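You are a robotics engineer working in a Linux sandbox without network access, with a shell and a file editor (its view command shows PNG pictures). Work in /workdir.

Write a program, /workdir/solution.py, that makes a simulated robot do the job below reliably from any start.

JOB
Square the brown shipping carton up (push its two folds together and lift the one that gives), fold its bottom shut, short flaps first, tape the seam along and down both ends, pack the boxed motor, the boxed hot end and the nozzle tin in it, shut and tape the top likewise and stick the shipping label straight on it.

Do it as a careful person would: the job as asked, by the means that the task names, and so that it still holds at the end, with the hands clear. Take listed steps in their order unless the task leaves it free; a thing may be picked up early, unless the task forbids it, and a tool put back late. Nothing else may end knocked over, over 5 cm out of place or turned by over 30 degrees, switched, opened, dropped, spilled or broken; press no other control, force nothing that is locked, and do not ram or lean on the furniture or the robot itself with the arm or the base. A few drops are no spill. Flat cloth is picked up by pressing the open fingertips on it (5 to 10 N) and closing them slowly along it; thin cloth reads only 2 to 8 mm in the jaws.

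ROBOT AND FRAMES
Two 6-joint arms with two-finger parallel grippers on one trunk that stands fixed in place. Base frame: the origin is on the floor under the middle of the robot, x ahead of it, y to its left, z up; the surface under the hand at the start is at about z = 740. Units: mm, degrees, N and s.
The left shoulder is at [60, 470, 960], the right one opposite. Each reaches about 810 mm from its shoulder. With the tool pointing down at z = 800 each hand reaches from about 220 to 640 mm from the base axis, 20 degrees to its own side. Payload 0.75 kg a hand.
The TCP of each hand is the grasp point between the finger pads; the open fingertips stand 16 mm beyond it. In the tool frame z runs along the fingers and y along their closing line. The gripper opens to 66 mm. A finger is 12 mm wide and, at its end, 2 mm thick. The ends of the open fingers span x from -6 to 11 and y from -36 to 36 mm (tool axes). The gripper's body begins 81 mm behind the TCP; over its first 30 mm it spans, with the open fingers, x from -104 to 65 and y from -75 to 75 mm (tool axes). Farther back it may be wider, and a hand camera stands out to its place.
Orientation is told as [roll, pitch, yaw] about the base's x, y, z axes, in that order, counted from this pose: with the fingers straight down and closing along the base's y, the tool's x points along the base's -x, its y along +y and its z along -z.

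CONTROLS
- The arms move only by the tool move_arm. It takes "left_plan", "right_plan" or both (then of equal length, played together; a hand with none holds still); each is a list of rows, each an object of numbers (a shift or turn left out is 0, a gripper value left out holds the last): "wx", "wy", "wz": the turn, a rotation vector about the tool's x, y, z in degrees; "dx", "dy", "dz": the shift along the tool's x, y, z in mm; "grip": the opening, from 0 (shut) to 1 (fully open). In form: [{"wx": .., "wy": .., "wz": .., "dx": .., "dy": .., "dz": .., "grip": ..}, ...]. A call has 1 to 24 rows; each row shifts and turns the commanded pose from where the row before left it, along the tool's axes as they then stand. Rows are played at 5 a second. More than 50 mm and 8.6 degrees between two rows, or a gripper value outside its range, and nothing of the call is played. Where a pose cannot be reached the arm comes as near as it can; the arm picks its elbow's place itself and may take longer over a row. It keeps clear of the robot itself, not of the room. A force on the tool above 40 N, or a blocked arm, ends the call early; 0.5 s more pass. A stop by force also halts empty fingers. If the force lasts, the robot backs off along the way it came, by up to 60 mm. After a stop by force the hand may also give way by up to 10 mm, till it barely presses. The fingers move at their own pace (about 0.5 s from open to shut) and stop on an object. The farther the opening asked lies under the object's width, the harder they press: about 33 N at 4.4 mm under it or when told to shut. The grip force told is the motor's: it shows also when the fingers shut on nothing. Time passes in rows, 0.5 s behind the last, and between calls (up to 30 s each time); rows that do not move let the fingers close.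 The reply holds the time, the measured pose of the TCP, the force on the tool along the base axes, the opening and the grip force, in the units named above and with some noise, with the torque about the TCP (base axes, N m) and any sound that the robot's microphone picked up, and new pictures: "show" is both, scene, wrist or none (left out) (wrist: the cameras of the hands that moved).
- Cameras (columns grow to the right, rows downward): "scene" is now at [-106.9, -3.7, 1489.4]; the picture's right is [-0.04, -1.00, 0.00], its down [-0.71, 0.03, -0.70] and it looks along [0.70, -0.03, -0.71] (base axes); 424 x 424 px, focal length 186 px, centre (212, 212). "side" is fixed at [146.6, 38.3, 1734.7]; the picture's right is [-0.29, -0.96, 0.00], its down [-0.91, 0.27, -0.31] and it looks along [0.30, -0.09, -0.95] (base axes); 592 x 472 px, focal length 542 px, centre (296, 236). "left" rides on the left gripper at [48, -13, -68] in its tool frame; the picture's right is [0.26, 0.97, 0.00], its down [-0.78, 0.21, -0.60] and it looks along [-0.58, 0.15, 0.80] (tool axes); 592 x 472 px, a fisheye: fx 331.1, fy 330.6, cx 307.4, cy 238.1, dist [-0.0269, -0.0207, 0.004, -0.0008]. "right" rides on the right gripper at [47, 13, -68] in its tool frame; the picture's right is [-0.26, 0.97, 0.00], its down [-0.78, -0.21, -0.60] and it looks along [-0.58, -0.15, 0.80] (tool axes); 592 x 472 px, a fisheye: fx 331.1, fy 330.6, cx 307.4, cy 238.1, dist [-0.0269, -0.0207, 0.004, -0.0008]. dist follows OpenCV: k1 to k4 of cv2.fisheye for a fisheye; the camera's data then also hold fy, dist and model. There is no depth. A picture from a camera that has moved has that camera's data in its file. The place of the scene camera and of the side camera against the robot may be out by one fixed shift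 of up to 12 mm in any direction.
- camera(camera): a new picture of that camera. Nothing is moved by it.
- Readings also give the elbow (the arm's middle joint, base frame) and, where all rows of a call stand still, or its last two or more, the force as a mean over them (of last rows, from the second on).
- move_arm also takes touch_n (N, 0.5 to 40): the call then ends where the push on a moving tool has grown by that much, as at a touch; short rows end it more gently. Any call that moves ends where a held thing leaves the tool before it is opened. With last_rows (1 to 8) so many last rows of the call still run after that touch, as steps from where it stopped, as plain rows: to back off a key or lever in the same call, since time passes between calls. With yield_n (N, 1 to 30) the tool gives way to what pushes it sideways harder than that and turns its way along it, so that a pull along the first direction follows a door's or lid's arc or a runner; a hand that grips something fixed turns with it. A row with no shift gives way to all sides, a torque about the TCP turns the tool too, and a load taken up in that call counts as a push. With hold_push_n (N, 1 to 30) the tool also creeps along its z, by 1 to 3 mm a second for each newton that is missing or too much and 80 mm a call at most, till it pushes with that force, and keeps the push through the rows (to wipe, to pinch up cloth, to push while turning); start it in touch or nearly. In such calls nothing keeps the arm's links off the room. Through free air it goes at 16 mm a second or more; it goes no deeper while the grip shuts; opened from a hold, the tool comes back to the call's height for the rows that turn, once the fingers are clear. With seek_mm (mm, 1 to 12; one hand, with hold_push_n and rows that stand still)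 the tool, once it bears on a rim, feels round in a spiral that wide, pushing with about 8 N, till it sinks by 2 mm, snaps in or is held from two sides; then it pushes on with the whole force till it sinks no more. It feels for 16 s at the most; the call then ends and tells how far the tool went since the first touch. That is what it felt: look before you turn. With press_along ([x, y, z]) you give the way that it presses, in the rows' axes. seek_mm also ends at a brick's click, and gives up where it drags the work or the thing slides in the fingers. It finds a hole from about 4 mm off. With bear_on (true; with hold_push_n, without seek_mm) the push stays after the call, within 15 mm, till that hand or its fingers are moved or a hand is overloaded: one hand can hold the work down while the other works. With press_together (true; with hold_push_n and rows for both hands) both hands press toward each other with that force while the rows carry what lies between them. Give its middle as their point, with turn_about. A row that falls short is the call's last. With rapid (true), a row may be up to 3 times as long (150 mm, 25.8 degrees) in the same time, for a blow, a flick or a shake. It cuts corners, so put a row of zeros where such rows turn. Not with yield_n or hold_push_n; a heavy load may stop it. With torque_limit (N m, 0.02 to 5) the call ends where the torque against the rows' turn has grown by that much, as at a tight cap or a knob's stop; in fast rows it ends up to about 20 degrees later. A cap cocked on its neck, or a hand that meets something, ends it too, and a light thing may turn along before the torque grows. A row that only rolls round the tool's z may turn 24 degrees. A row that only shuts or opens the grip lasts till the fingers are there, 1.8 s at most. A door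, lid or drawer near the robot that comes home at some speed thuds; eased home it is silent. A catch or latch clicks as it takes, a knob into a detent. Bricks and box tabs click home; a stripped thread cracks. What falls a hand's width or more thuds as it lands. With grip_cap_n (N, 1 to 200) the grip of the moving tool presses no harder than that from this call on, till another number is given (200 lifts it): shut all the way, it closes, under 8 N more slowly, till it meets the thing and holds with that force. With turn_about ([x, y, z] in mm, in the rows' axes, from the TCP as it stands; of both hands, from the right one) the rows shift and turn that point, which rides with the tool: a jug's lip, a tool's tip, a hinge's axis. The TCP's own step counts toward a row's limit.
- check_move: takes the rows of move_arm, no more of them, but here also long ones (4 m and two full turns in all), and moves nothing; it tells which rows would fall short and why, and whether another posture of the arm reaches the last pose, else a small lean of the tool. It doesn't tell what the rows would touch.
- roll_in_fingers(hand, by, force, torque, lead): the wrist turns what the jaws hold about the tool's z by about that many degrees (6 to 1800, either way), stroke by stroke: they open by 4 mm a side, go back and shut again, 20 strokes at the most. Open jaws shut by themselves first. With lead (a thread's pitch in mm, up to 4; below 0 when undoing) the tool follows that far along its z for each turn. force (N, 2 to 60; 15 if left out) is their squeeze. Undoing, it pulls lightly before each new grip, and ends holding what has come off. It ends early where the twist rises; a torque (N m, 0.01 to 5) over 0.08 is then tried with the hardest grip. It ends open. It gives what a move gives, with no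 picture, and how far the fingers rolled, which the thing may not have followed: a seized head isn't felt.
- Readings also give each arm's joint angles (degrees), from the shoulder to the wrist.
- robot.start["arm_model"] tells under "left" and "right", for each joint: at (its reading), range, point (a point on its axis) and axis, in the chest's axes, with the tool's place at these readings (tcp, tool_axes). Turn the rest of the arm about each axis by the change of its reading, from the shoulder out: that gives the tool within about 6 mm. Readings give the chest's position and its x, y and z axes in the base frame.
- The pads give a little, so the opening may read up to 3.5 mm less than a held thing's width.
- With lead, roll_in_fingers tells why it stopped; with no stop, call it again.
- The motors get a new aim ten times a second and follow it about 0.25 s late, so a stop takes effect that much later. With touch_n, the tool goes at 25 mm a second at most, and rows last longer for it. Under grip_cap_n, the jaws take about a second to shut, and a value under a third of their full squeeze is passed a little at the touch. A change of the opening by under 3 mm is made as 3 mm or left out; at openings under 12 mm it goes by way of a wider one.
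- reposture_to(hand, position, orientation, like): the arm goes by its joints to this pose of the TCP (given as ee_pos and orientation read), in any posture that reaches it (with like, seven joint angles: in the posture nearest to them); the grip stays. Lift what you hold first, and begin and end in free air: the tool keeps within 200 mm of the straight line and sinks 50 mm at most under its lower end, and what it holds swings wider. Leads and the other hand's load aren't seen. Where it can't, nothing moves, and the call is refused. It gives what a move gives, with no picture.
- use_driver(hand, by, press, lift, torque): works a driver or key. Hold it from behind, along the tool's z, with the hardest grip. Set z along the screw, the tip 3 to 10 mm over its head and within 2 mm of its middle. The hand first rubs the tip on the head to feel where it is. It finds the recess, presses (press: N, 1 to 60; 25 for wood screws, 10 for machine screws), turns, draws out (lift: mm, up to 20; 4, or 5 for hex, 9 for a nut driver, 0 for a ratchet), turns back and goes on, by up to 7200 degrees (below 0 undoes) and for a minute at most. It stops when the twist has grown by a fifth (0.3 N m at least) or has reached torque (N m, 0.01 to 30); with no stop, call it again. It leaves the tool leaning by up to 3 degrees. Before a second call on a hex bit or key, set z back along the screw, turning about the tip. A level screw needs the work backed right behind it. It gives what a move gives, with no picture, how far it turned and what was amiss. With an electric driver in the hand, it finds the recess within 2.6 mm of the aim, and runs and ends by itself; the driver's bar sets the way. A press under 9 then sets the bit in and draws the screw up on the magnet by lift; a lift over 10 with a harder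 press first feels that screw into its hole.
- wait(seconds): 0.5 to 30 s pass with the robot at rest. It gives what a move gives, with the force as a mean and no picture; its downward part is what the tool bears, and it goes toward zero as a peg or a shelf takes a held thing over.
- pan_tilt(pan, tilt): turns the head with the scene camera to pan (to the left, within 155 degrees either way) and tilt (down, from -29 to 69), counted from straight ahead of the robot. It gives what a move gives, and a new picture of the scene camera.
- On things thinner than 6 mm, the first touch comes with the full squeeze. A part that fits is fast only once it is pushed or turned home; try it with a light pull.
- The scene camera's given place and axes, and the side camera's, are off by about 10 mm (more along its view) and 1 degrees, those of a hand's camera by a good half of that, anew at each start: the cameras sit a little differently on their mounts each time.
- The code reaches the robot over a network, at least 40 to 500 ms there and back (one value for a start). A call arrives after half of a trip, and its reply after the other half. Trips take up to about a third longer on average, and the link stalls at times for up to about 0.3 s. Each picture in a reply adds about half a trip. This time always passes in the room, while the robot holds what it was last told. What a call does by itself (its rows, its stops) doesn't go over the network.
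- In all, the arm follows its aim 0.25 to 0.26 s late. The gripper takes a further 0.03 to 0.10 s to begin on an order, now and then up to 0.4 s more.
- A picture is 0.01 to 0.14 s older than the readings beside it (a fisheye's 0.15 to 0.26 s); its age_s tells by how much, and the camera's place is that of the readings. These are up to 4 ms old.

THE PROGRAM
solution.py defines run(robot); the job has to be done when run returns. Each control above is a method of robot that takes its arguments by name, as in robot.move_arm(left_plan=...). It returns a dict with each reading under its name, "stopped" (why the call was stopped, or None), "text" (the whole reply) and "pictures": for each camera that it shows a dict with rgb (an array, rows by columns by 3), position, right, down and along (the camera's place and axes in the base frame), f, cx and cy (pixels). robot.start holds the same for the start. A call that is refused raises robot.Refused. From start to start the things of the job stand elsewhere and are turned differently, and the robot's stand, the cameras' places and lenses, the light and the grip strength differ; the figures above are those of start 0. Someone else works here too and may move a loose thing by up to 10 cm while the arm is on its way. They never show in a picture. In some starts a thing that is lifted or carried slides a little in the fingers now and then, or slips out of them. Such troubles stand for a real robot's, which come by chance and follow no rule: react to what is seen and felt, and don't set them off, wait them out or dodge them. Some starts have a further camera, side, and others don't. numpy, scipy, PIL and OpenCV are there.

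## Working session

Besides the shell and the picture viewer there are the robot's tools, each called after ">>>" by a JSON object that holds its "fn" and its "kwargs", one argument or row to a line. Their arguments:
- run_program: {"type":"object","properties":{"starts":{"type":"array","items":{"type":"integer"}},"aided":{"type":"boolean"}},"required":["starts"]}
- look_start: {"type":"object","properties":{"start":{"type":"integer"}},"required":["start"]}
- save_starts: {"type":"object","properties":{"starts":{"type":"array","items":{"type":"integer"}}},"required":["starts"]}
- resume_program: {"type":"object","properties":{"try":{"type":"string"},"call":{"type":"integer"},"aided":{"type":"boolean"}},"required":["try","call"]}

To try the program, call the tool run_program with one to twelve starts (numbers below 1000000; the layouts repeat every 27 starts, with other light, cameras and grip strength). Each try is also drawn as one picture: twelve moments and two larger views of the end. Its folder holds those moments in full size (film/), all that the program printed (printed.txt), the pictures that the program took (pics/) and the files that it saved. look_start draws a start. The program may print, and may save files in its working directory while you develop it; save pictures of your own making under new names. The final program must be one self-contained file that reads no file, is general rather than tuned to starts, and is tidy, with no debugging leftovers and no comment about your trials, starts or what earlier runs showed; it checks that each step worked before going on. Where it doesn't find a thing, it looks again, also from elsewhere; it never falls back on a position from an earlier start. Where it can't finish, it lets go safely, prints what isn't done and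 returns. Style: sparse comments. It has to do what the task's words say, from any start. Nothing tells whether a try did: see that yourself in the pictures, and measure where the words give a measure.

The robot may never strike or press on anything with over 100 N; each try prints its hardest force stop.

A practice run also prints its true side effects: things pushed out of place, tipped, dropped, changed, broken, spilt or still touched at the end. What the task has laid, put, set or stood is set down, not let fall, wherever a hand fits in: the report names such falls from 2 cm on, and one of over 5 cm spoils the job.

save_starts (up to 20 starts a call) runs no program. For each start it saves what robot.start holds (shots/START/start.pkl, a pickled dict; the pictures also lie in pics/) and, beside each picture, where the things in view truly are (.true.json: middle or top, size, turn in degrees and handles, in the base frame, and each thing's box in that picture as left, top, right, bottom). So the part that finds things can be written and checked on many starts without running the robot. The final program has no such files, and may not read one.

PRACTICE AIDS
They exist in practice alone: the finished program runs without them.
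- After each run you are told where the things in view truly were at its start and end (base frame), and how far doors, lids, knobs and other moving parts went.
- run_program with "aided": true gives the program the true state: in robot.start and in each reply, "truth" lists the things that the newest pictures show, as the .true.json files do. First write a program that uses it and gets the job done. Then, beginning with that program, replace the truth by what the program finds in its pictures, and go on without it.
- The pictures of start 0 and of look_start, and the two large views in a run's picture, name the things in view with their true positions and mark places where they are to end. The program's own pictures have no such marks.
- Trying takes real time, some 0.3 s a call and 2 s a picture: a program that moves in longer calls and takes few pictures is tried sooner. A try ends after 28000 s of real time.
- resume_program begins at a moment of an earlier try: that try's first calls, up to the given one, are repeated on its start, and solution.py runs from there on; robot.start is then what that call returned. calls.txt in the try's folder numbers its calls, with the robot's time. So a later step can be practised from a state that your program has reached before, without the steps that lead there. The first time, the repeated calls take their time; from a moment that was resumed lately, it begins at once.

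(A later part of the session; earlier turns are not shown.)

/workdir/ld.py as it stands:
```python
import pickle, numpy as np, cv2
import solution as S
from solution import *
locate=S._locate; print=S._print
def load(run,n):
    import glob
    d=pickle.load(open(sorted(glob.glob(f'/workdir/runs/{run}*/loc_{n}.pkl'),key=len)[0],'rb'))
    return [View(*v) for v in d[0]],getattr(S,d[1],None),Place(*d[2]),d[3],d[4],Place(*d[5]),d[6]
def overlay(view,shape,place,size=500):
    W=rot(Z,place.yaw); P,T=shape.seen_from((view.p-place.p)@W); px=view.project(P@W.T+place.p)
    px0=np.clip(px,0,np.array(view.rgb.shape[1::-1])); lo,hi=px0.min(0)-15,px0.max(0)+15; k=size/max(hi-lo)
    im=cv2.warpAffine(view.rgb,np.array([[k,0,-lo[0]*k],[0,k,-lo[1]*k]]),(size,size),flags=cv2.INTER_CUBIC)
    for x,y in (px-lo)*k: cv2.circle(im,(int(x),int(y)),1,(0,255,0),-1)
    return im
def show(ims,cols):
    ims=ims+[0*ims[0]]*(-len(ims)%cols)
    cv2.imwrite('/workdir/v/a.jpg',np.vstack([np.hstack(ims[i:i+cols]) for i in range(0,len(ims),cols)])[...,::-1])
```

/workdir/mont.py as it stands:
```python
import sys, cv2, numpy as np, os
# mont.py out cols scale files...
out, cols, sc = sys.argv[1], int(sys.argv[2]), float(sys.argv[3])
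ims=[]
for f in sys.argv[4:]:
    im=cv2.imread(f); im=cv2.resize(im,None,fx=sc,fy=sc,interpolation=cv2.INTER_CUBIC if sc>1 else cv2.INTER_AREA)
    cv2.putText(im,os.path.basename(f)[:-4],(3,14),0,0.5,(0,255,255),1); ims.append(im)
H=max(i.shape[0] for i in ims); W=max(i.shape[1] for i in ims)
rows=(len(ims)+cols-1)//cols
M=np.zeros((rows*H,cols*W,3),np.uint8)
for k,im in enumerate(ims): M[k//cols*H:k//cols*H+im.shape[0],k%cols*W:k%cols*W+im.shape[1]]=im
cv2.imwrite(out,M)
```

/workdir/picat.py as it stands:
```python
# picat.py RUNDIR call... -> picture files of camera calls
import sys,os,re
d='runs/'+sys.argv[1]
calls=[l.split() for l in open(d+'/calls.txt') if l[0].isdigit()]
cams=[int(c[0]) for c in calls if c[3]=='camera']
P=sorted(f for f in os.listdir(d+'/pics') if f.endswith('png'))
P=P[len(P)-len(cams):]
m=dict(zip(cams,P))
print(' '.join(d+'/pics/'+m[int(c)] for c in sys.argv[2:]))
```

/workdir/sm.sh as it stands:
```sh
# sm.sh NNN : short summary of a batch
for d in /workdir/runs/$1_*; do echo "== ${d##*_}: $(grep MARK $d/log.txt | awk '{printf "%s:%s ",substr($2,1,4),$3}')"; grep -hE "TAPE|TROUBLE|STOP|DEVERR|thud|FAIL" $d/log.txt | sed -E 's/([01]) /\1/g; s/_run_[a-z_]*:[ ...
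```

```bash
cd /workdir; sh sm.sh 110 10; for d in runs/110_*; do echo == $d; grep -a "SEE label" $d/log.txt | tail -n +2 | cut -c1-260 | sed -E 's/(ft|bt|lt|rt|fb|bb|lb|rb)=[0-9]+ //g'; done
```

```text
== start136: surv:15 slid:37 open:74 squa:86 fold:158 tape:248 lay_:279 turn:296 pack:397 fold:464 tape:554 end:623 
TAPE True
TAPE True
== start137: surv:15 slid:36 open:75 squa:87 fold:148 tape:236 lay_:266 turn:282 pack:379 fold:447 tape:535 end:609 
TAPE True
TAPE True
TROUBLE 600the label is not straight ['', '', 'label_carton:1371']
== start139: surv:15 slid:36 open:77 squa:89 fold:151 tape:240 lay_:271 turn:288 pack:383 fold:447 tape:525 end:601 
TAPE True
TAPE True
TROUBLE 592 the label is not straight ['', '', 'label_carton:1371']
== start141: surv:15 slid:38 open:77 squa:90 fold:151 tape:239 lay_:269 turn:286 pack:410 fold:473 tape:563 end:627 
TAPE True
TROUBLE 369 a thing was no longer where it had been seen ['<lambda>:1306', 'pack:1289', 'seize:860']
TAPE True
== start145: surv:15 slid:39 open:78 squa:90 fold:159 tape:249 lay_:280 turn:297 pack:390 fold:457 tape:548 end:616 
TAPE True
TAPE True
== start149: surv:15 slid:37 slid:82 open:121 squa:133 fold:198 tape:289 lay_:319 turn:337 pack:432 fold:498 tape:590 end:631 
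TROUBLE 55 the flap was not caught ['square_up:991', 'open_tube:937', 'take_back_flap:923']
TAPE True
TAPE True
STOP 631stopped in row 3 (right hand): the held thing left the tool; the commanded pose is now the meas
FAIL TypeError('play() takes 2 positional arguments but 4 were given') ['move:416', 'go:392', 'play:1502', 'play:374']
== start150: surv:15 slid:36 open:72 squa:87 fold:147 tape:234 lay_:265 turn:282 pack:373 fold:435 tape:524 end:589 
TAPE True
TAPE True
== start151: surv:15 slid:37 open:77 squa:88 fold:147 tape:235 lay_:267 turn:282 pack:380 fold:448 tape:621 end:700 
TAPE True
TAPE False
TAPE True
TROUBLE 691the label is not straight ['', '', 'label_carton:1371']
== start152: surv:15 slid:37 open:75 squa:86 fold:153 tape:240 lay_:272 turn:287 pack:394 fold:463 tape:542 end:609 
TAPE True
TAPE True
== start153: surv:15 slid:38 open:75 squa:87 fold:152 end:296 
STOP 184 stopped in row 5 (right hand): the held thing left the tool; the commanded pose is now the meas
TROUBLE 184 an arm was stopped in row 5 (right hand): the held thing left the tool ['tape_seam:1213', 'tape_once:1200', 'seat_gun:1126']
TROUBLE 207 the tape gun was not found ['tape_once:1196', 'take_gun:1105', 'find:799']
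TROUBLE 231the tape gun was not found ['tape_once:1196', 'take_gun:1105', 'find:799']
TROUBLE 254 the tape gun was not found ['tape_once:1196', 'take_gun:1105', 'find:799']
TROUBLE 275 the tape gun was not found ['tape_once:1196', 'take_gun:1105', 'find:799']
TROUBLE 287 the tape gun was not found ['', '', 'tape_seam:1213']
== start154: surv:15 slid:38 open:78 squa:92 fold:158 tape:245 lay_:276 turn:290 pack:383 fold:450 tape:528 end:606 
TAPE True
TAPE True
TROUBLE 597 the label is not straight ['', '', 'label_carton:1371']
== start155: surv:15 slid:36 open:76 squa:88 fold:148 tape:239 lay_:269 turn:285 pack:382 fold:444 tape:522 end:591 
TAPE True
TAPE True
== runs/110_start136
#575 SEE label [445 -453 829] 12 m0.94 T  a=87 c[393 13 792] l-88/-0 hz1.00 |  label [439 -452 829] y-79.0 t0
#588 SEE label [403 -45 845] 1 m0.74 T  a=87 c[394 14 792] l-88/0 hz1.00 |  label [397 -41 855] y-88.0 t12
#603 SEE label [401 -44 845] 4 m0.97 T  a=87 c[394 14 792] l-88/0 hz1.00 |  label [397 -42 845] y-86.0 t0
#622 SEE label [400 -44 845] 4 m0.97 T  a=87 c[393 14 792] l-88/-0 hz1.00 |  label [397 -41 845] y-86.0 t0
== runs/110_start137
#557 SEE label [399 -443 829] 0 m0.96 T  a=87 c[386 12 792] l-88/-0 hz1.00 |  label [385 -443 829] y-91.0 t0
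#568 SEE label [401 -45 845] 1 m0.70 T  a=87 c[387 13 792] l-88/-0 hz1.00 |  label [388 -43 856] y-89.0 t12
#583 SEE label [387 -54 845] 21 m0.87 T  a=87 c[374 11 792] l-85/-0 hz1.00 |  label [375 -53 845] y-70.0 t0
#600 SEE label [387 -56 845] 20 m0.91 T  a=88 c[376 8 792] l-85/-0 hz1.00 |  label [376 -56 845] y-70.0 t0
== runs/110_start139
#547 SEE label [423 -443 829] -1 m0.96 T  a=88 c[389 15 792] l-87/-0 hz1.00 |  label [417 -442 829] y-90.0 t0
#560 SEE label [400 -47 845] 3 m0.72 T  a=88 c[389 15 792] l-87/-0 hz1.00 |  label [391 -42 856] y-87.0 t12
#575 SEE label [396 -47 845] 9 m0.97 T  a=88 c[389 17 792] l-87/-0 hz1.00 |  label [389 -45 846] y-81.0 t0
#592 SEE label [395 -46 845] 9 m0.97 T  a=88 c[389 17 792] l-87/-0 hz1.00 |  label [388 -44 845] y-82.0 t0
== runs/110_start141
#584 SEE label [395 -395 829] -2 m0.97 T  a=87 c[397 8 792] l-88/-0 hz1.00 |  label [391 -400 829] y-92.0 t0
#594 SEE label [401 -46 845] 2 m0.74 T  a=87 c[397 9 792] l-88/-0 hz1.00 |  label [400 -49 856] y-88.0 t12
#606 SEE label [399 -45 845] 6 m0.98 T  a=87 c[397 10 792] l-88/-0 hz1.00 |  label [399 -49 845] y-84.0 t0
#626 SEE label [397 -44 845] 6 m0.98 T  a=87 c[396 11 792] l-89/-0 hz1.00 |  label [398 -49 845] y-84.0 t0
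== runs/110_start145
#571 SEE label [425 -395 829] -5 m0.96 T  a=87 c[395 8 792] l-88/-0 hz1.00 |  label [419 -400 829] y-96.0 t0
#583 SEE label [402 -46 845] 1 m0.73 T  a=87 c[395 9 792] l-88/-0 hz1.00 |  label [399 -48 856] y-89.0 t12
#595 SEE label [398 -44 845] 4 m0.92 T  a=87 c[394 10 792] l-88/-0 hz1.00 |  label [396 -49 845] y-86.0 t0
#615 SEE label [397 -43 845] 5 m0.95 T  a=88 c[394 11 792] l-89/-0 hz1.00 |  label [395 -48 845] y-86.0 t0
== runs/110_start149
#611 SEE label [444 -426 829] 9 m0.97 T  a=87 c[390 14 792] l-88/-0 hz1.00 |  label [440 -424 829] y-82.0 t0
#623 SEE label [402 -43 845] 1 m0.71 T  a=87 c[390 15 792] l-88/-0 hz1.00 |  label [395 -39 856] y-88.0 t13
== runs/110_start150
#545 SEE label [409 -401 829] -1 m0.94 T  a=87 c[395 11 792] l-88/-0 hz1.00 |  label [407 -402 829] y-92.0 t0
#556 SEE label [398 -47 845] 4 m0.72 T  a=87 c[396 12 792] l-88/-0 hz1.00 |  label [396 -44 855] y-87.0 t12
#570 SEE label [384 -52 845] 13 m0.96 T  a=87 c[380 10 792] l-83/-0 hz1.00 |  label [383 -50 845] y-78.0 t0
#588 SEE label [391 -60 845] 13 m0.96 T  a=87 c[385 1 792] l-83/-0 hz1.00 |  label [389 -58 845] y-78.0 t0
== runs/110_start151
#643 SEE label [438 -417 829] 2 m0.95 T  a=87 c[396 11 792] l-88/-0 hz1.00 |  label [435 -420 829] y-88.0 t0
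#659 SEE label [404 -42 845] 2 m0.73 T  a=87 c[397 12 792] l-88/0 hz1.00 |  label [402 -42 856] y-88.0 t12
#672 SEE label [390 -48 845] 19 m0.97 T  a=87 c[393 16 792] l-87/-0 hz1.00 |  label [389 -50 846] y-72.0 t0
#691 SEE label [391 -48 845] 18 m0.97 T  a=87 c[393 15 792] l-87/-0 hz1.00 |  label [389 -50 845] y-72.0 t0
== runs/110_start152
#564 SEE label [402 -396 829] -14 m0.95 T  a=88 c[393 13 792] l-87/-0 hz1.00 |  label [403 -397 829] y-103.0 t0
#574 SEE label [402 -52 845] 3 m0.72 T  a=88 c[394 14 792] l-87/-0 hz1.00 |  label [397 -46 855] y-87.0 t12
#588 SEE label [399 -49 845] 6 m0.97 T  a=88 c[394 15 792] l-87/-0 hz1.00 |  label [396 -46 846] y-84.0 t0
#608 SEE label [399 -49 845] 5 m0.97 T  a=88 c[394 15 792] l-87/-0 hz1.00 |  label [396 -46 845] y-84.0 t0
== runs/110_start153
== runs/110_start154
#550 SEE label [410 -419 829] -4 m0.97 T  a=87 c[389 14 792] l-88/-0 hz1.00 |  label [403 -419 829] y-94.0 t0
#562 SEE label [401 -47 845] 2 m0.71 T  a=87 c[390 14 792] l-88/-0 hz1.00 |  label [392 -43 855] y-88.0 t12
#576 SEE label [390 -53 845] 14 m0.97 T  a=87 c[386 16 792] l-87/-0 hz1.00 |  label [384 -50 845] y-76.0 t0
#597 SEE label [390 -51 845] 14 m0.97 T  a=87 c[385 17 792] l-87/-0 hz1.00 |  label [383 -49 845] y-76.0 t0
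== runs/110_start155
#543 SEE label [399 -444 829] -8 m0.95 T  a=87 c[391 15 792] l-87/-0 hz1.00 |  label [399 -441 829] y-98.0 t0
#555 SEE label [400 -49 845] 2 m0.75 T  a=87 c[391 16 792] l-87/-0 hz1.00 |  label [395 -42 855] y-87.0 t12
#569 SEE label [390 -53 845] 9 m0.97 T  a=87 c[379 11 792] l-84/-0 hz1.00 |  label [387 -47 846] y-81.0 t0
#590 SEE label [390 -52 845] 9 m0.97 T  a=87 c[379 11 792] l-84/-0 hz1.00 |  label [386 -47 845] y-81.0 t0
```

```bash
cd /workdir; cat lg.py; for s in 137 150 136 151; do echo == $s; ./py lg.py 110 $s dab stick_label | head -14; done
```

```text
from ld import *
import sys
L=pickle.load(open(f'runs/{sys.argv[1]}_start{sys.argv[2]}/log.pkl','rb'))
for l in L:
    if any(a in l[0] for a in sys.argv[3:]): print(l[0][:9],l[1][0],fmt(chain(l[1],l[5])[2]),'e',fmt(chain(l[1],l[5])[2]-chain(l[1],l[2])[2]),fmt(l[5]-l[2],1),fmt(l[2]),'F',fmt(l[7]))
== 137
dab l [421 -33 911] e [-1 2 -2] [-0.0 -0.4 1.0 -0.2 -0.5 0.0] [49 42 58 22 57 -48] F [-8 9 1]
dab l [421 -34 882] e [-1 1 -3] [-0.0 0.2 0.1 -0.2 0.2 0.2] [49 44 61 23 54 -50] F [1 -1 3]
dab l [425 -35 874] e [7 -5 25] [-0.4 -1.9 -0.4 1.2 -0.7 0.0] [49 46 63 24 51 -52] F [-2 4 16]
stick_lab r [356 -66 870] e [2 1 7] [0.0 -0.5 -0.2 0.3 0.3 2.0] [38 37 122 132 69 -74] F [4 3 1]
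stick_lab r [344 -117 873] e [-3 -0 -2] [0.2 -0.0 0.4 0.1 -0.1 -0.3] [31 32 130 126 73 -76] F [4 3 -9]
stick_lab r [345 -116 975] e [-1 1 0] [0.2 -0.1 -0.0 -0.1 -0.1 0.1] [31 13 131 120 63 -59] F [0 0 -6]
stick_lab l [420 -30 917] e [2 0 -2] [-0.1 0.4 -0.4 -0.2 0.1 0.2] [49 42 57 21 60 -47] F [2 -2 -4]
dab l [436 -50 912] e [-0 2 -1] [-0.1 -0.4 0.8 0.0 -0.4 -0.1] [51 44 55 11 52 -22] F [-9 10 1]
dab l [436 -50 883] e [-1 1 -2] [-0.1 -0.1 0.5 0.2 -0.1 -0.2] [51 45 58 12 48 -23] F [-0 -1 4]
dab l [332 -43 867] e [3 -4 17] [-0.1 -1.3 -0.6 0.2 0.0 -0.2] [61 35 84 8 33 -14] F [-2 3 16]
== 150
dab l [419 -34 906] e [-2 1 -1] [0.1 -0.4 0.9 -0.1 -0.4 0.2] [49 42 59 22 56 -47] F [-9 9 0]
dab l [418 -35 878] e [-2 1 -2] [0.1 -0.2 0.7 0.1 -0.2 0.2] [49 44 62 23 52 -49] F [1 -2 4]
dab l [424 -37 870] e [8 -5 25] [-0.4 -1.7 -0.8 1.0 -0.5 0.3] [49 46 64 24 50 -51] F [5 -4 20]
stick_lab r [353 -69 866] e [0 1 8] [0.1 -0.7 0.2 0.3 0.7 2.0] [37 38 122 131 70 -75] F [1 1 3]
stick_lab r [341 -119 865] e [-5 -1 -4] [0.3 0.4 0.6 0.2 0.3 -0.3] [31 34 129 125 74 -76] F [5 4 -8]
stick_lab r [344 -119 966] e [-2 -0 -3] [-0.0 0.3 0.2 -0.3 0.1 0.5] [31 14 131 120 64 -60] F [0 0 -6]
stick_lab l [417 -30 907] e [0 1 -7] [-0.0 0.6 0.2 -0.2 -0.2 -0.4] [49 42 59 21 59 -46] F [2 -1 -6]
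dab l [434 -57 905] e [0 0 -3] [0.0 0.2 0.1 -0.2 -0.2 0.3] [51 46 52 16 56 -33] F [-10 11 -0]
dab l [433 -57 878] e [-1 -0 -2] [0.0 0.4 -0.4 0.2 0.3 0.0] [51 48 55 17 51 -34] F [1 -1 3]
dab l [332 -34 863] e [4 -5 18] [-0.2 -1.5 -0.3 0.9 -0.5 -0.3] [58 34 86 17 34 -31] F [-1 1 18]
== 136
dab l [420 -32 907] e [-0 3 -3] [-0.2 -0.2 0.7 0.1 -0.0 -0.0] [49 42 59 22 57 -48] F [-8 10 0]
dab l [420 -32 878] e [-1 3 -4] [-0.2 -0.2 1.1 0.5 -0.6 -0.7] [49 44 62 23 53 -50] F [0 -0 4]
dab l [422 -35 870] e [5 -5 24] [-0.3 -1.8 -0.6 1.1 -0.0 0.5] [49 46 64 24 50 -52] F [-2 5 17]
stick_lab r [358 -67 869] e [5 0 9] [-0.2 -1.1 -0.2 0.3 -0.4 1.4] [38 37 122 132 70 -75] F [3 2 -3]
stick_lab r [346 -118 872] e [-0 -1 0] [-0.1 -0.2 0.3 -0.0 -0.1 -0.0] [31 33 130 126 73 -76] F [4 3 -8]
stick_lab r [346 -118 973] e [0 -1 1] [-0.2 -0.4 0.1 -0.4 -0.2 0.1] [31 14 131 120 63 -60] F [-0 -1 -6]
stick_lab l [416 -32 910] e [-1 -1 -6] [0.1 0.9 -0.5 0.2 0.3 -0.1] [49 42 58 21 60 -47] F [2 -2 -6]
dab l [448 -54 908] e [-1 2 -2] [-0.0 -0.6 1.4 -0.0 -0.5 -0.0] [48 52 41 20 64 -43] F [-10 12 -1]
dab l [449 -54 879] e [-1 2 -3] [-0.0 -0.1 0.7 -0.0 -0.3 -0.1] [48 53 44 21 60 -45] F [2 -2 3]
dab l [351 -18 863] e [3 -4 15] [-0.2 -1.2 -0.5 0.5 0.1 0.1] [54 35 85 25 39 -49] F [1 -0 15]
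== 151
dab l [421 -31 905] e [0 3 -3] [-0.3 -0.4 1.2 0.3 -0.6 -0.7] [49 42 60 22 56 -48] F [-5 5 2]
dab l [420 -31 877] e [-0 3 -3] [-0.3 -0.3 1.3 0.6 -0.7 -0.7] [49 44 62 24 52 -50] F [1 -2 4]
dab l [425 -36 871] e [9 -6 26] [-0.4 -1.6 -1.4 0.7 -0.1 0.8] [49 46 64 24 50 -52] F [-1 4 19]
stick_lab r [359 -65 868] e [6 2 10] [-0.2 -0.7 -0.6 0.5 0.3 2.3] [38 38 122 132 70 -75] F [5 4 1]
stick_lab r [346 -115 869] e [-0 1 -0] [0.1 0.3 -0.1 0.3 0.4 -0.2] [31 34 130 127 74 -76] F [4 3 -8]
stick_lab r [346 -116 970] e [0 -0 1] [0.0 -0.2 -0.0 -0.1 -0.4 0.4] [31 14 131 121 64 -60] F [-0 -1 -6]
stick_lab l [414 -31 908] e [-2 -2 -6] [0.3 0.8 -0.4 -0.3 0.2 0.3] [49 42 59 22 59 -47] F [0 -1 -5]
dab l [440 -46 907] e [0 2 -1] [-0.1 -0.1 0.4 0.2 0.0 -0.1] [51 44 56 13 52 -26] F [-8 11 1]
dab l [440 -46 877] e [1 2 -3] [-0.1 -0.1 0.7 0.1 -0.5 -0.2] [51 46 58 13 48 -27] F [1 -2 3]
dab l [337 -36 862] e [5 -5 17] [-0.2 -1.2 -0.6 0.5 -0.3 -0.4] [60 35 86 11 33 -19] F [-0 0 18]
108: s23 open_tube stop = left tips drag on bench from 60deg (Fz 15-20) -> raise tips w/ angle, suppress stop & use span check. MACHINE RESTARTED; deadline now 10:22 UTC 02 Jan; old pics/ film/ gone
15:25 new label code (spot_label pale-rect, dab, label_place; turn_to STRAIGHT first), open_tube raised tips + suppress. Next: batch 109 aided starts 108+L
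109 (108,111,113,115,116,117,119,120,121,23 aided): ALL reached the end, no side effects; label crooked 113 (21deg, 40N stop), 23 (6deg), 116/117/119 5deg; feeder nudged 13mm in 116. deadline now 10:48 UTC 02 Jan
```

```bash
cd /workdir; grep -a -A14 "MARK fold_shut" runs/110_start153/log.txt | cut -c1-220
```

```text
MARK fold_shut 152
#161 SEE upside_ [392 -41 740] -37 [88 46 89 50 88] m0.41 T  bb=49 fb=47 lb=89 rb=89 a=87 c[389 -42 866] l-36/-0 hz-1.00
  resync 163 right
#165 SEE gun_sha [378 -309 740] 0 [] m0.60
#170 SEE gun_sha [376 -310 740] 0 [] m0.81
#173 SEE gun_sha [377 -290 740] -4 [] m0.87
#181 SEE held_gu [-21 -21 -0] 2 [] m0.32
STOP 184 stopped in row 5 (right hand): the held thing left the tool; the commanded pose is now the meas
TROUBLE 184 an arm was stopped in row 5 (right hand): the held thing left the tool ['tape_seam:1213', 'tape_once:1200', 'seat_gun:1126']
  resync 194 left
#197 SEE upside_ [388 -37 740] -38 [87 47 90 49 88] m0.41 T  bb=48 fb=47 lb=89 rb=89 a=87 c[385 -38 866] l-38/-0 hz-1.00
  resync 199 right
#201 SEE gun_sha [314 -440 740] -20 [] m0.16
#204 SEE gun_sha [513 -421 740] 91 [] m0.20
#207 SEE gun_sha [501 -423 740] 84 [] m0.17
```

```bash
cd /workdir; sed -n 176,190p runs/110_start153/calls.txt | cut -c1-200; grep -a "TEXT" runs/110_start153/log.txt | cut -c1-200 | head; ./py lg.py 110 153 seat_gun gauge_gun take_gun | head -12; ./py picat.py runs/110_start153 179 180 181 200 201 204 207
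```

```text
176 466.0 s move_arm
177 468.9 s move_arm
178 471.4 s move_arm
179 471.7 s camera
180 472.2 s camera
181 472.7 s camera
182 477.5 s move_arm
183 479.7 s move_arm
184 482.3 s move_arm
185 483.7 s move_arm
186 485.4 s move_arm
187 487.5 s move_arm
188 490.7 s move_arm
189 492.1 s move_arm
190 493.6 s move_arm
take_gun r [427 -295 807] e [-4 -3 -8] [-0.2 0.7 0.4 -0.2 -0.4 -0.1] [36 18 132 -100 22 -50] F [5 4 -12]
take_gun r [430 -310 1046] e [-2 -0 -8] [0.2 0.3 1.1 -0.6 -0.6 0.5] [33 -12 113 -28 47 -133] F [-3 -2 -9]
gauge_gun r [555 -153 1128] e [-1 0 -11] [0.1 0.4 0.7 -0.2 0.4 0.5] [26 21 58 22 60 -31] F [-14 -7 -12]
gauge_gun l [428 33 1116] e [2 -0 -1] [-0.2 0.2 -0.1 0.4 -0.2 -0.4] [50 10 80 2 37 -3] F [-6 6 -3]
seat_gun r [454 -310 1102] e [0 1 -9] [0.0 0.7 0.7 0.1 -0.4 0.5] [28 -15 110 -20 39 13] F [9 4 -2]
seat_gun r [450 -310 956] e [-3 0 -5] [0.1 0.3 0.3 2.3 0.1 -1.4] [28 -5 130 -61 14 58] F [1 1 0]Traceback (most recent call last):
  File "/workdir/picat.py", line 4, in <module>
    calls=[l.split() for l in open(d+'/calls.txt') if l[0].isdigit()]
                              ~~~~^^^^^^^^^^^^^^^^
FileNotFoundError: [Errno 2] No such file or directory: 'runs/runs/110_start153/calls.txt'
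```

```bash
cd /workdir; cat src/see.py
```

```text
# ---------------------------------------------------------------- finding things

BENCH, BENCH_EDGE, BOARD, CARD = 740.0, 240.0, 14.0, 3.5
HANDLE, ROLL, ROLLER = A(48, 0, 43), A(130.5, 26.5, 67), A(234, -33.5, 43)


class Place(NamedTuple):
    """Where a thing stands: a point, its turn, the angles of its hinges and how well it matched the pictures."""
    p: np.ndarray
    yaw: float
    angles: tuple = ()
    match: float = 0.0

    @property
    def along(self):
        return heading(self.yaw)

    @property
    def across(self):
        return heading(self.yaw + 90)

    def at(self, s, t, z=0.0):
        return self.p + s * self.along + t * self.across + z * Z

    def near(self, other, mm, degrees):
        return norm((self.p - other.p)[:2]) < mm and abs(wrap(self.yaw - other.yaw)) < degrees


def bearing(hand, target):
    return atan2(target[1] - 470 * SIDE[hand], target[0] - 60)


def vantage(hand, target, far, tilt):
    """A pose from which the hand's camera sees the target past the fingers."""
    azimuth = bearing(hand, target)
    R = aim(azimuth, tilt)
    return Pose(target - far * aim(azimuth, tilt + 21)[:, 2] - R @ A(47, -13 * SIDE[hand], -68), R)


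class Edges:
    """A picture's edges, sorted by direction."""

    def __init__(self, view):
        self.view, self.maps = view, {}
        light = np.log(view.rgb.astype(np.float32) + 15)
        grey = light.mean(2, keepdims=True)
        image = cv2.GaussianBlur(grey, (0, 0), 0.9)[..., None] + 2 * cv2.GaussianBlur(light - grey, (0, 0), 1.5)
        gx, gy = (cv2.Sobel(image, cv2.CV_32F, *order) / 8 for order in ((1, 0), (0, 1)))
        xx, xy, yy = (gx * gx).mean(2), (gx * gy).mean(2), (gy * gy).mean(2)
        angle, power = 0.5 * np.arctan2(2 * xy, xx - yy), np.hypot(2 * xy, xx - yy)
        rows, cols = np.indices(power.shape, dtype=np.float32)
        self.clear = cv2.erode(view.mask, np.ones((7, 7)), borderValue=0) > 0
        strength = self.clear * power / (power + 2 * np.median(power[self.clear]) + 3e-5)
        for k in (-1, 1):
            strength *= power >= cv2.remap(power, cols + k * np.cos(angle), rows + k * np.sin(angle), cv2.INTER_LINEAR)
        self.sorted = [strength * np.exp(-(wrap(np.degrees(angle) + 90 - 15 * k, 180) / 18) ** 2) for k in range(12)]

    def support(self, P, T, slack):
        """How well edges through the points P along T agree with the picture; 0 where it can't tell."""
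        px = self.view.project(P)
        d = self.view.project(P + T) - px
        blur = int(slack * self.view.f[0] / norm(P.reshape(-1, 3).mean(0) - self.view.p))
        if blur not in self.maps:
            disc = cv2.getStructuringElement(cv2.MORPH_ELLIPSE, (2 * (blur // 2) + 1,) * 2)
            sigma = 0.9 + 0.5 * blur
            maps = [cv2.GaussianBlur(cv2.dilate(m, disc), (0, 0), sigma) * max(1, 2.5 * sigma / len(disc)) for m in self.sorted]
            self.maps[blur] = (np.minimum(maps, 1) - 0.2) * self.clear
        maps = self.maps[blur]
        k = np.rint(atan2(d[..., 1], d[..., 0]) / 15).astype(int) % 12
        (u, c), (v, r) = (np.modf(np.clip(px[..., i], 0, maps.shape[2 - i] - 2)) for i in (0, 1))
        c, r = c.astype(int), r.astype(int)
        return ((maps[k, r, c] * (1 - u) + maps[k, r, c + 1] * u) * (1 - v)
                + (maps[k, r + 1, c] * (1 - u) + maps[k, r + 1, c + 1] * u) * v)


class Shape:
    """Points on the edges of blocks (a corner and three sides each) and of level rings (middle and radius)."""

    def __init__(self, blocks=(), rings=(), spacing=6):
        self.blocks, P, T = np.array(blocks).reshape(-1, 4, 3), [], []
        for corner, *sides in self.blocks:
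            for k, side in enumerate(sides):
                n = int(norm(side) / spacing + 0.3)
                starts = corner + np.array([0 * side, sides[k - 1], sides[k - 2], sides[k - 1] + sides[k - 2]])
                P.append((starts + (np.arange(n)[:, None, None] + 0.5) / max(n, 1) * side).reshape(-1, 3))
                T.append(np.tile(unit(side), (4 * n, 1)))
        for middle, radius in rings:
            spokes = np.array([heading(a) for a in np.arange(0, 360, 40 * spacing / radius)])
            P.append(middle + radius * spokes)
            T.append(np.cross(Z, spokes))
        self.P, self.T, self.spacing = np.vstack(P), np.vstack(T), spacing

    def seen_from(self, eye):
        inverse, pad = np.linalg.inv(self.blocks[:, 1:]), 0.05 / np.linalg.norm(self.blocks[:, None, 1:], axis=-1)
        u, d = (self.P - self.blocks[:, :1]) @ inverse, (eye - self.P) @ inverse + 1e-9
        t0, t1 = (pad - u) / d, (1 - pad - u) / d
        free = ~(np.maximum(np.minimum(t0, t1).max(-1), 0) < np.maximum(t0, t1).min(-1)).any(0)
        return self.P[free], self.T[free]


def cuboid(length, width, low, high, middle=0.0):
    return A(middle - length / 2, -width / 2, low), length * X, width * Y, (high - low) * Z


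def tube(skew, upper, lower):
    """The carton about its middle, with the flaps' angles at either end in the order front, right, back, left."""
    slant, corner, blocks = heading(skew), -110 * X - 75 * heading(skew), []
    for k, (way, length, half) in enumerate(((X, 220, 50.5), (slant, 150, 46.5), (-X, 220, 50.5), (-slant, 150, 46.5))):
        out = np.cross(way, Z)
        blocks.append((corner - half * Z, length * way, CARD * out, 2 * half * Z))
        for up, f in ((Z, upper[k]), (-Z, lower[k])):
            face = out * cos(f) + up * sin(f)
            blocks.append((corner + half * up + 2 * way + CARD / 2 * (out - face), (length - 4) * way, CARD * face,
                           75.8 * (up * cos(f) - out * sin(f))))
        corner = corner + length * way
    return np.array(blocks)


def raised(blocks, z):
    return Shape(blocks + np.array([z * Z, 0 * Z, 0 * Z, 0 * Z]), spacing=14)


def lying(skew, far=0):
    return raised(tube(skew, [0] * 4, [far] * 4) @ rot(X, 90).T, CARD + 75 * sin(skew))


def on_side(skew):
    return lying(skew, 90)


def upside_down(skew, *flaps):
    return raised(tube(skew, flaps, [0] * 4), 126.3)


def upright(skew, *flaps):
    return raised(tube(skew, flaps, [90] * 4), 52.3)


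def agreement(pictures, shape, about, places):
    """The pictures' support for the shape at each of the places (x, y, z, yaw), and the number of points judged."""
    total, count = np.zeros(len(places)), 0
    turns = Rot.from_euler('z', places[:, 3:], degrees=True).as_matrix().transpose(0, 2, 1)
    for edges, slack in pictures:
        P, T = shape.seen_from((edges.view.p - about[:3]) @ rot(Z, about[3]))
        step = 1 + len(P) * len(places) // 600000
        votes = edges.support(P[::step] @ turns + places[:, None, :3], T[::step] @ turns, slack)
        total, count = total + step * votes.sum(1), count + step * np.count_nonzero(votes[0])
    return total, count


def explained(pictures, shape, x):
    """How much of the pictures' edges the shape accounts for at the place x, counting edges that coincide only once."""
    total, W = 0, rot(Z, x[3])
    for edges, slack in pictures:
        P, T = shape.seen_from((edges.view.p - x[:3]) @ W)
        P, T = P @ W.T + x[:3], T @ W.T
        px, ends = ((edges.view.project(Q) @ (1, 1j)).astype(np.complex64) for Q in (P, P + shape.spacing * T))
        length = np.abs(ends - px) + 1e-3
        way = (ends - px) / length
        offset = (px[:, None] - px) * way.conj()
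        alike = (np.abs((way[:, None] * way.conj()).imag) < 0.25) * np.clip(1.4 - np.abs(offset.imag) / 4, 0, 1)
        crowd = (alike * np.maximum(0, 1 - np.abs(offset.real) / length)).sum(1)
        total += edges.support(P, T, slack) @ (length / crowd)
    return total


def locate(views, model, guess, mm, degrees, hinges=(), rise=0):
    """Fits the model to the pictures within mm and degrees of the guess; hinges gives the range of each angle."""
    edges = [Edges(view) for view in views]

    def grid(x, step, n, m):
        spin = min(degrees / m, step * 57 / size)
        axes = [np.arange(-k, k + 1) * d for k, d in ((n, step), (n, step), (int(rise > 0 and n < 3), step), (m * (degrees > 0), spin))]
        return x + np.stack(np.meshgrid(*axes, indexing='ij'), -1).reshape(-1, 4)

    def refine(x, angles, shares=(0.43, 0.21)):
        for step in coarse * A(*shares):
            pictures, places = [(e, step) for e in edges], grid(x, step, 2, 2)
            x = places[agreement(pictures, model(*angles), x, places)[0].argmax()]
            for k, (low, high) in enumerate(hinges):
                fine = step * (1.3 if k else 0.6)
                tries = np.arange(low, high + 0.1, fine) if step > 0.3 * coarse else np.unique(np.clip(angles[k] + fine * np.arange(-2, 3), low, high))
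                places = x[None] if k else grid(x, step, 1, 1)
                shapes = [model(*angles[:k], a, *angles[k + 1:]) for a in tries]
                scores = np.array([[explained(pictures, s, x)] if k else agreement(pictures, s, x, places)[0] for s in shapes])
                i, j = np.unravel_index(scores.argmax(), scores.shape)
                x, angles = places[j], (*angles[:k], float(tries[i]), *angles[k + 1:])
        score, count = agreement([(e, 1) for e in edges], model(*angles), x, x[None])
        return score[0], count, x, angles

    shape, x = model(*guess.angles), np.append(guess.p, guess.yaw)
    size = np.linalg.norm(shape.P[:, :2], axis=1).mean()
    coarse = np.clip(norm(views[0].p - guess.p) / 50, 2.5, 7)
    places = grid(x, coarse, max(3, int(mm / coarse)), max(1, int(degrees * size / 57 / coarse)))
    scores, found = agreement([(e, coarse) for e in edges], shape, x, places)[0], [refine(x, guess.angles)]
    for _ in range(5):
        best = places[scores.argmax()]
        scores[np.linalg.norm((places - best) * A(1, 1, 1, size / 57), axis=1) < 15] = -np.inf
        found.append(refine(best, guess.angles))
    score, count, x, angles = refine(*max(found, key=lambda f: f[0])[2:], (0.36, 0.17, 0.09, 0.04))
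    return Place(x[:3], x[3], angles, score / max(count, 0.25 * len(shape.P)) + 0.2)


def gun_shape():
    return Shape([cuboid(137, 21, 28, 58, 2)], [(ROLL, 54), (ROLL, 37.5), (ROLLER + 25.5 * Z, 11.5)])


def held_gun_shape():
    """The gun about the place of the grip, with the jaws' closing line as z."""
    blocks = [cuboid(137, 21, 28, 58, 2), (A(93, -11, 19), 75 * X, 75 * Y, 48 * Z), (ROLLER - A(11, 5, 25.5), 22 * X, 10 * Y, 51 * Z)]
    shape, W = Shape(blocks, [(ROLL, 54), (ROLL, 37.5), (ROLL - 48 * Z, 54)]), rot(X, 90)
    shape.blocks[:, 0] -= HANDLE
    shape.blocks, shape.P, shape.T = shape.blocks @ W, (shape.P - HANDLE) @ W, shape.T @ W
    return shape


def board_shape():
    return Shape([cuboid(150, 280, 0, BOARD)], spacing=12)


class Good(NamedTuple):
    name: str
    size: tuple
    colour: tuple
    spot: float
    lean: float
    roll: float

    def shape(self):
        length, width, height = self.size
        return Shape([cuboid(length, width, 0, height)]) if length > width else Shape(rings=[(height * Z, width / 2)])


def patch(middle, along, across, step=2):
    """A grid of points about the middle, reaching as far as the two vectors either way."""
    a, b = (np.linspace(-1, 1, round(2 * norm(v) / step) + 1) for v in (along, across))
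    return middle + a[:, None, None] * along + b[:, None] * across


def spot_good(views, good, middle, reach):
    """Finds one of the goods by its colour, then by its edges."""
    P = patch(middle + good.size[2] * Z, 1.3 * reach * X, reach * Y)
    light = np.log(views[0].sample(P).astype(np.float32) + 15)
    seen = (views[0].sample(P, views[0].mask) > 250) & (P[..., 0] > BENCH_EDGE)
    like = (light - np.median(light[seen], axis=0)) @ A(*good.colour) * seen
    like = cv2.GaussianBlur(cv2.blur(like, (21, 21)) - 0.8 * cv2.blur(like, (55, 55)), (0, 0), 4)
    found = []
    for _ in range(2):
        best = P[np.unravel_index(like.argmax(), like.shape)]
        if like.max() > 0.1 and not any(f.match > 0.44 for f in found):
            found.append(locate(views, good.shape, Place(best - good.size[2] * Z, -80), 28, 90 * (good.size[0] > good.size[1])))
        like[np.linalg.norm(P - best, axis=-1) < 60] = 0
    return max(found, key=lambda f: f.match, default=Place(middle, 0))


def spot_label(view, guess, mm, degrees, lifted=0):
    """Fits a rectangle of the label's size that is paler inside than outside; its near end may be lifted."""
    out = np.repeat([X, -X, Y, -Y], 12, axis=0)
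    rim = (out + np.cross(Z, out) * np.tile(np.linspace(-0.9, 0.9, 12), 4)[:, None]) * A(57, 38, 0)
    rim[:, 2] = lifted * (0.5 - rim[:, 0] / 114)
    pale, best = np.log(view.rgb[..., 2].astype(np.float32) + 15), guess
    for step, n, m in ((5, mm / 5, degrees // 5), (2, 3, 3), (0.7, 3, 3)):
        middles, fits = patch(best.p, n * step * X, n * step * Y, step).reshape(-1, 1, 3), []
        for yaw in best.yaw + step * np.arange(-m, m + 1):
            inside, outside = (view.sample(middles + (rim + k * (step + 1.5) * out) @ rot(Z, -yaw), pale) for k in (-1, 1))
            scores = np.tanh(2.5 * (inside - outside)).mean(1)
            fits.append(Place(middles[scores.argmax(), 0], yaw, (), scores.max()))
        best = max(fits, key=lambda fit: fit.match)
    return best
```

```bash
cd /workdir; cat picat.py; F=$(./py picat.py 110_start153 179 180 181 199 200 201 204 207); echo $F; ./py mont.py v/a.jpg 3 0.9 $F
```

```text
# picat.py RUNDIR call... -> picture files of camera calls
import sys,os,re
d='runs/'+sys.argv[1]
calls=[l.split() for l in open(d+'/calls.txt') if l[0].isdigit()]
cams=[int(c[0]) for c in calls if c[3]=='camera']
P=sorted(f for f in os.listdir(d+'/pics') if f.endswith('png'))
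P=P[len(P)-len(cams):]
m=dict(zip(cams,P))
print(' '.join(d+'/pics/'+m[int(c)] for c in sys.argv[2:]))
Traceback (most recent call last):
  File "/workdir/picat.py", line 9, in <module>
    print(' '.join(d+'/pics/'+m[int(c)] for c in sys.argv[2:]))
          ~~~~~~~~^^^^^^^^^^^^^^^^^^^^^^^^^^^^^^^^^^^^^^^^^^^^
  File "/workdir/picat.py", line 9, in <genexpr>
    print(' '.join(d+'/pics/'+m[int(c)] for c in sys.argv[2:]))
                              ~^^^^^^^^
KeyError: 199
Traceback (most recent call last):
  File "/workdir/mont.py", line 8, in <module>
    H=max(i.shape[0] for i in ims); W=max(i.shape[1] for i in ims)
ValueError: max() iterable argument is empty
```

View /workdir/v/a.jpg

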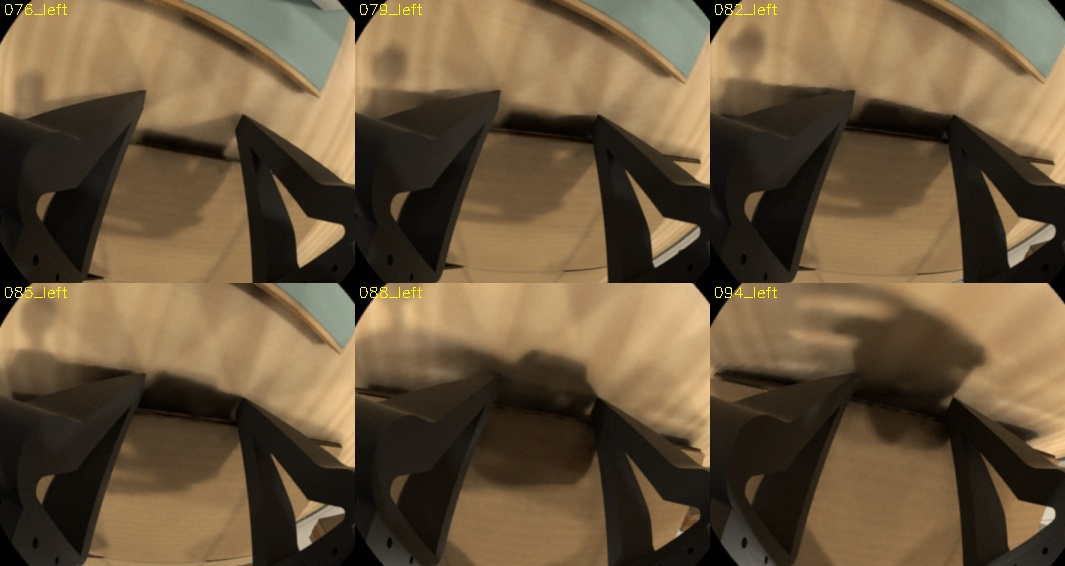

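```bash
cd /workdir; F=$(./py picat.py 110_start153 179 180 181 200 201 203 204 206); echo $F; ./py mont.py v/a.jpg 3 0.8 $F
```

```text
runs/110_start153/pics/213_left.png runs/110_start153/pics/214_right.png runs/110_start153/pics/215_scene.png runs/110_start153/pics/235_right.png runs/110_start153/pics/236_scene.png runs/110_start153/pics/238_right.png runs/110_start153/pics/239_scene.png runs/110_start153/pics/241_right.png
```

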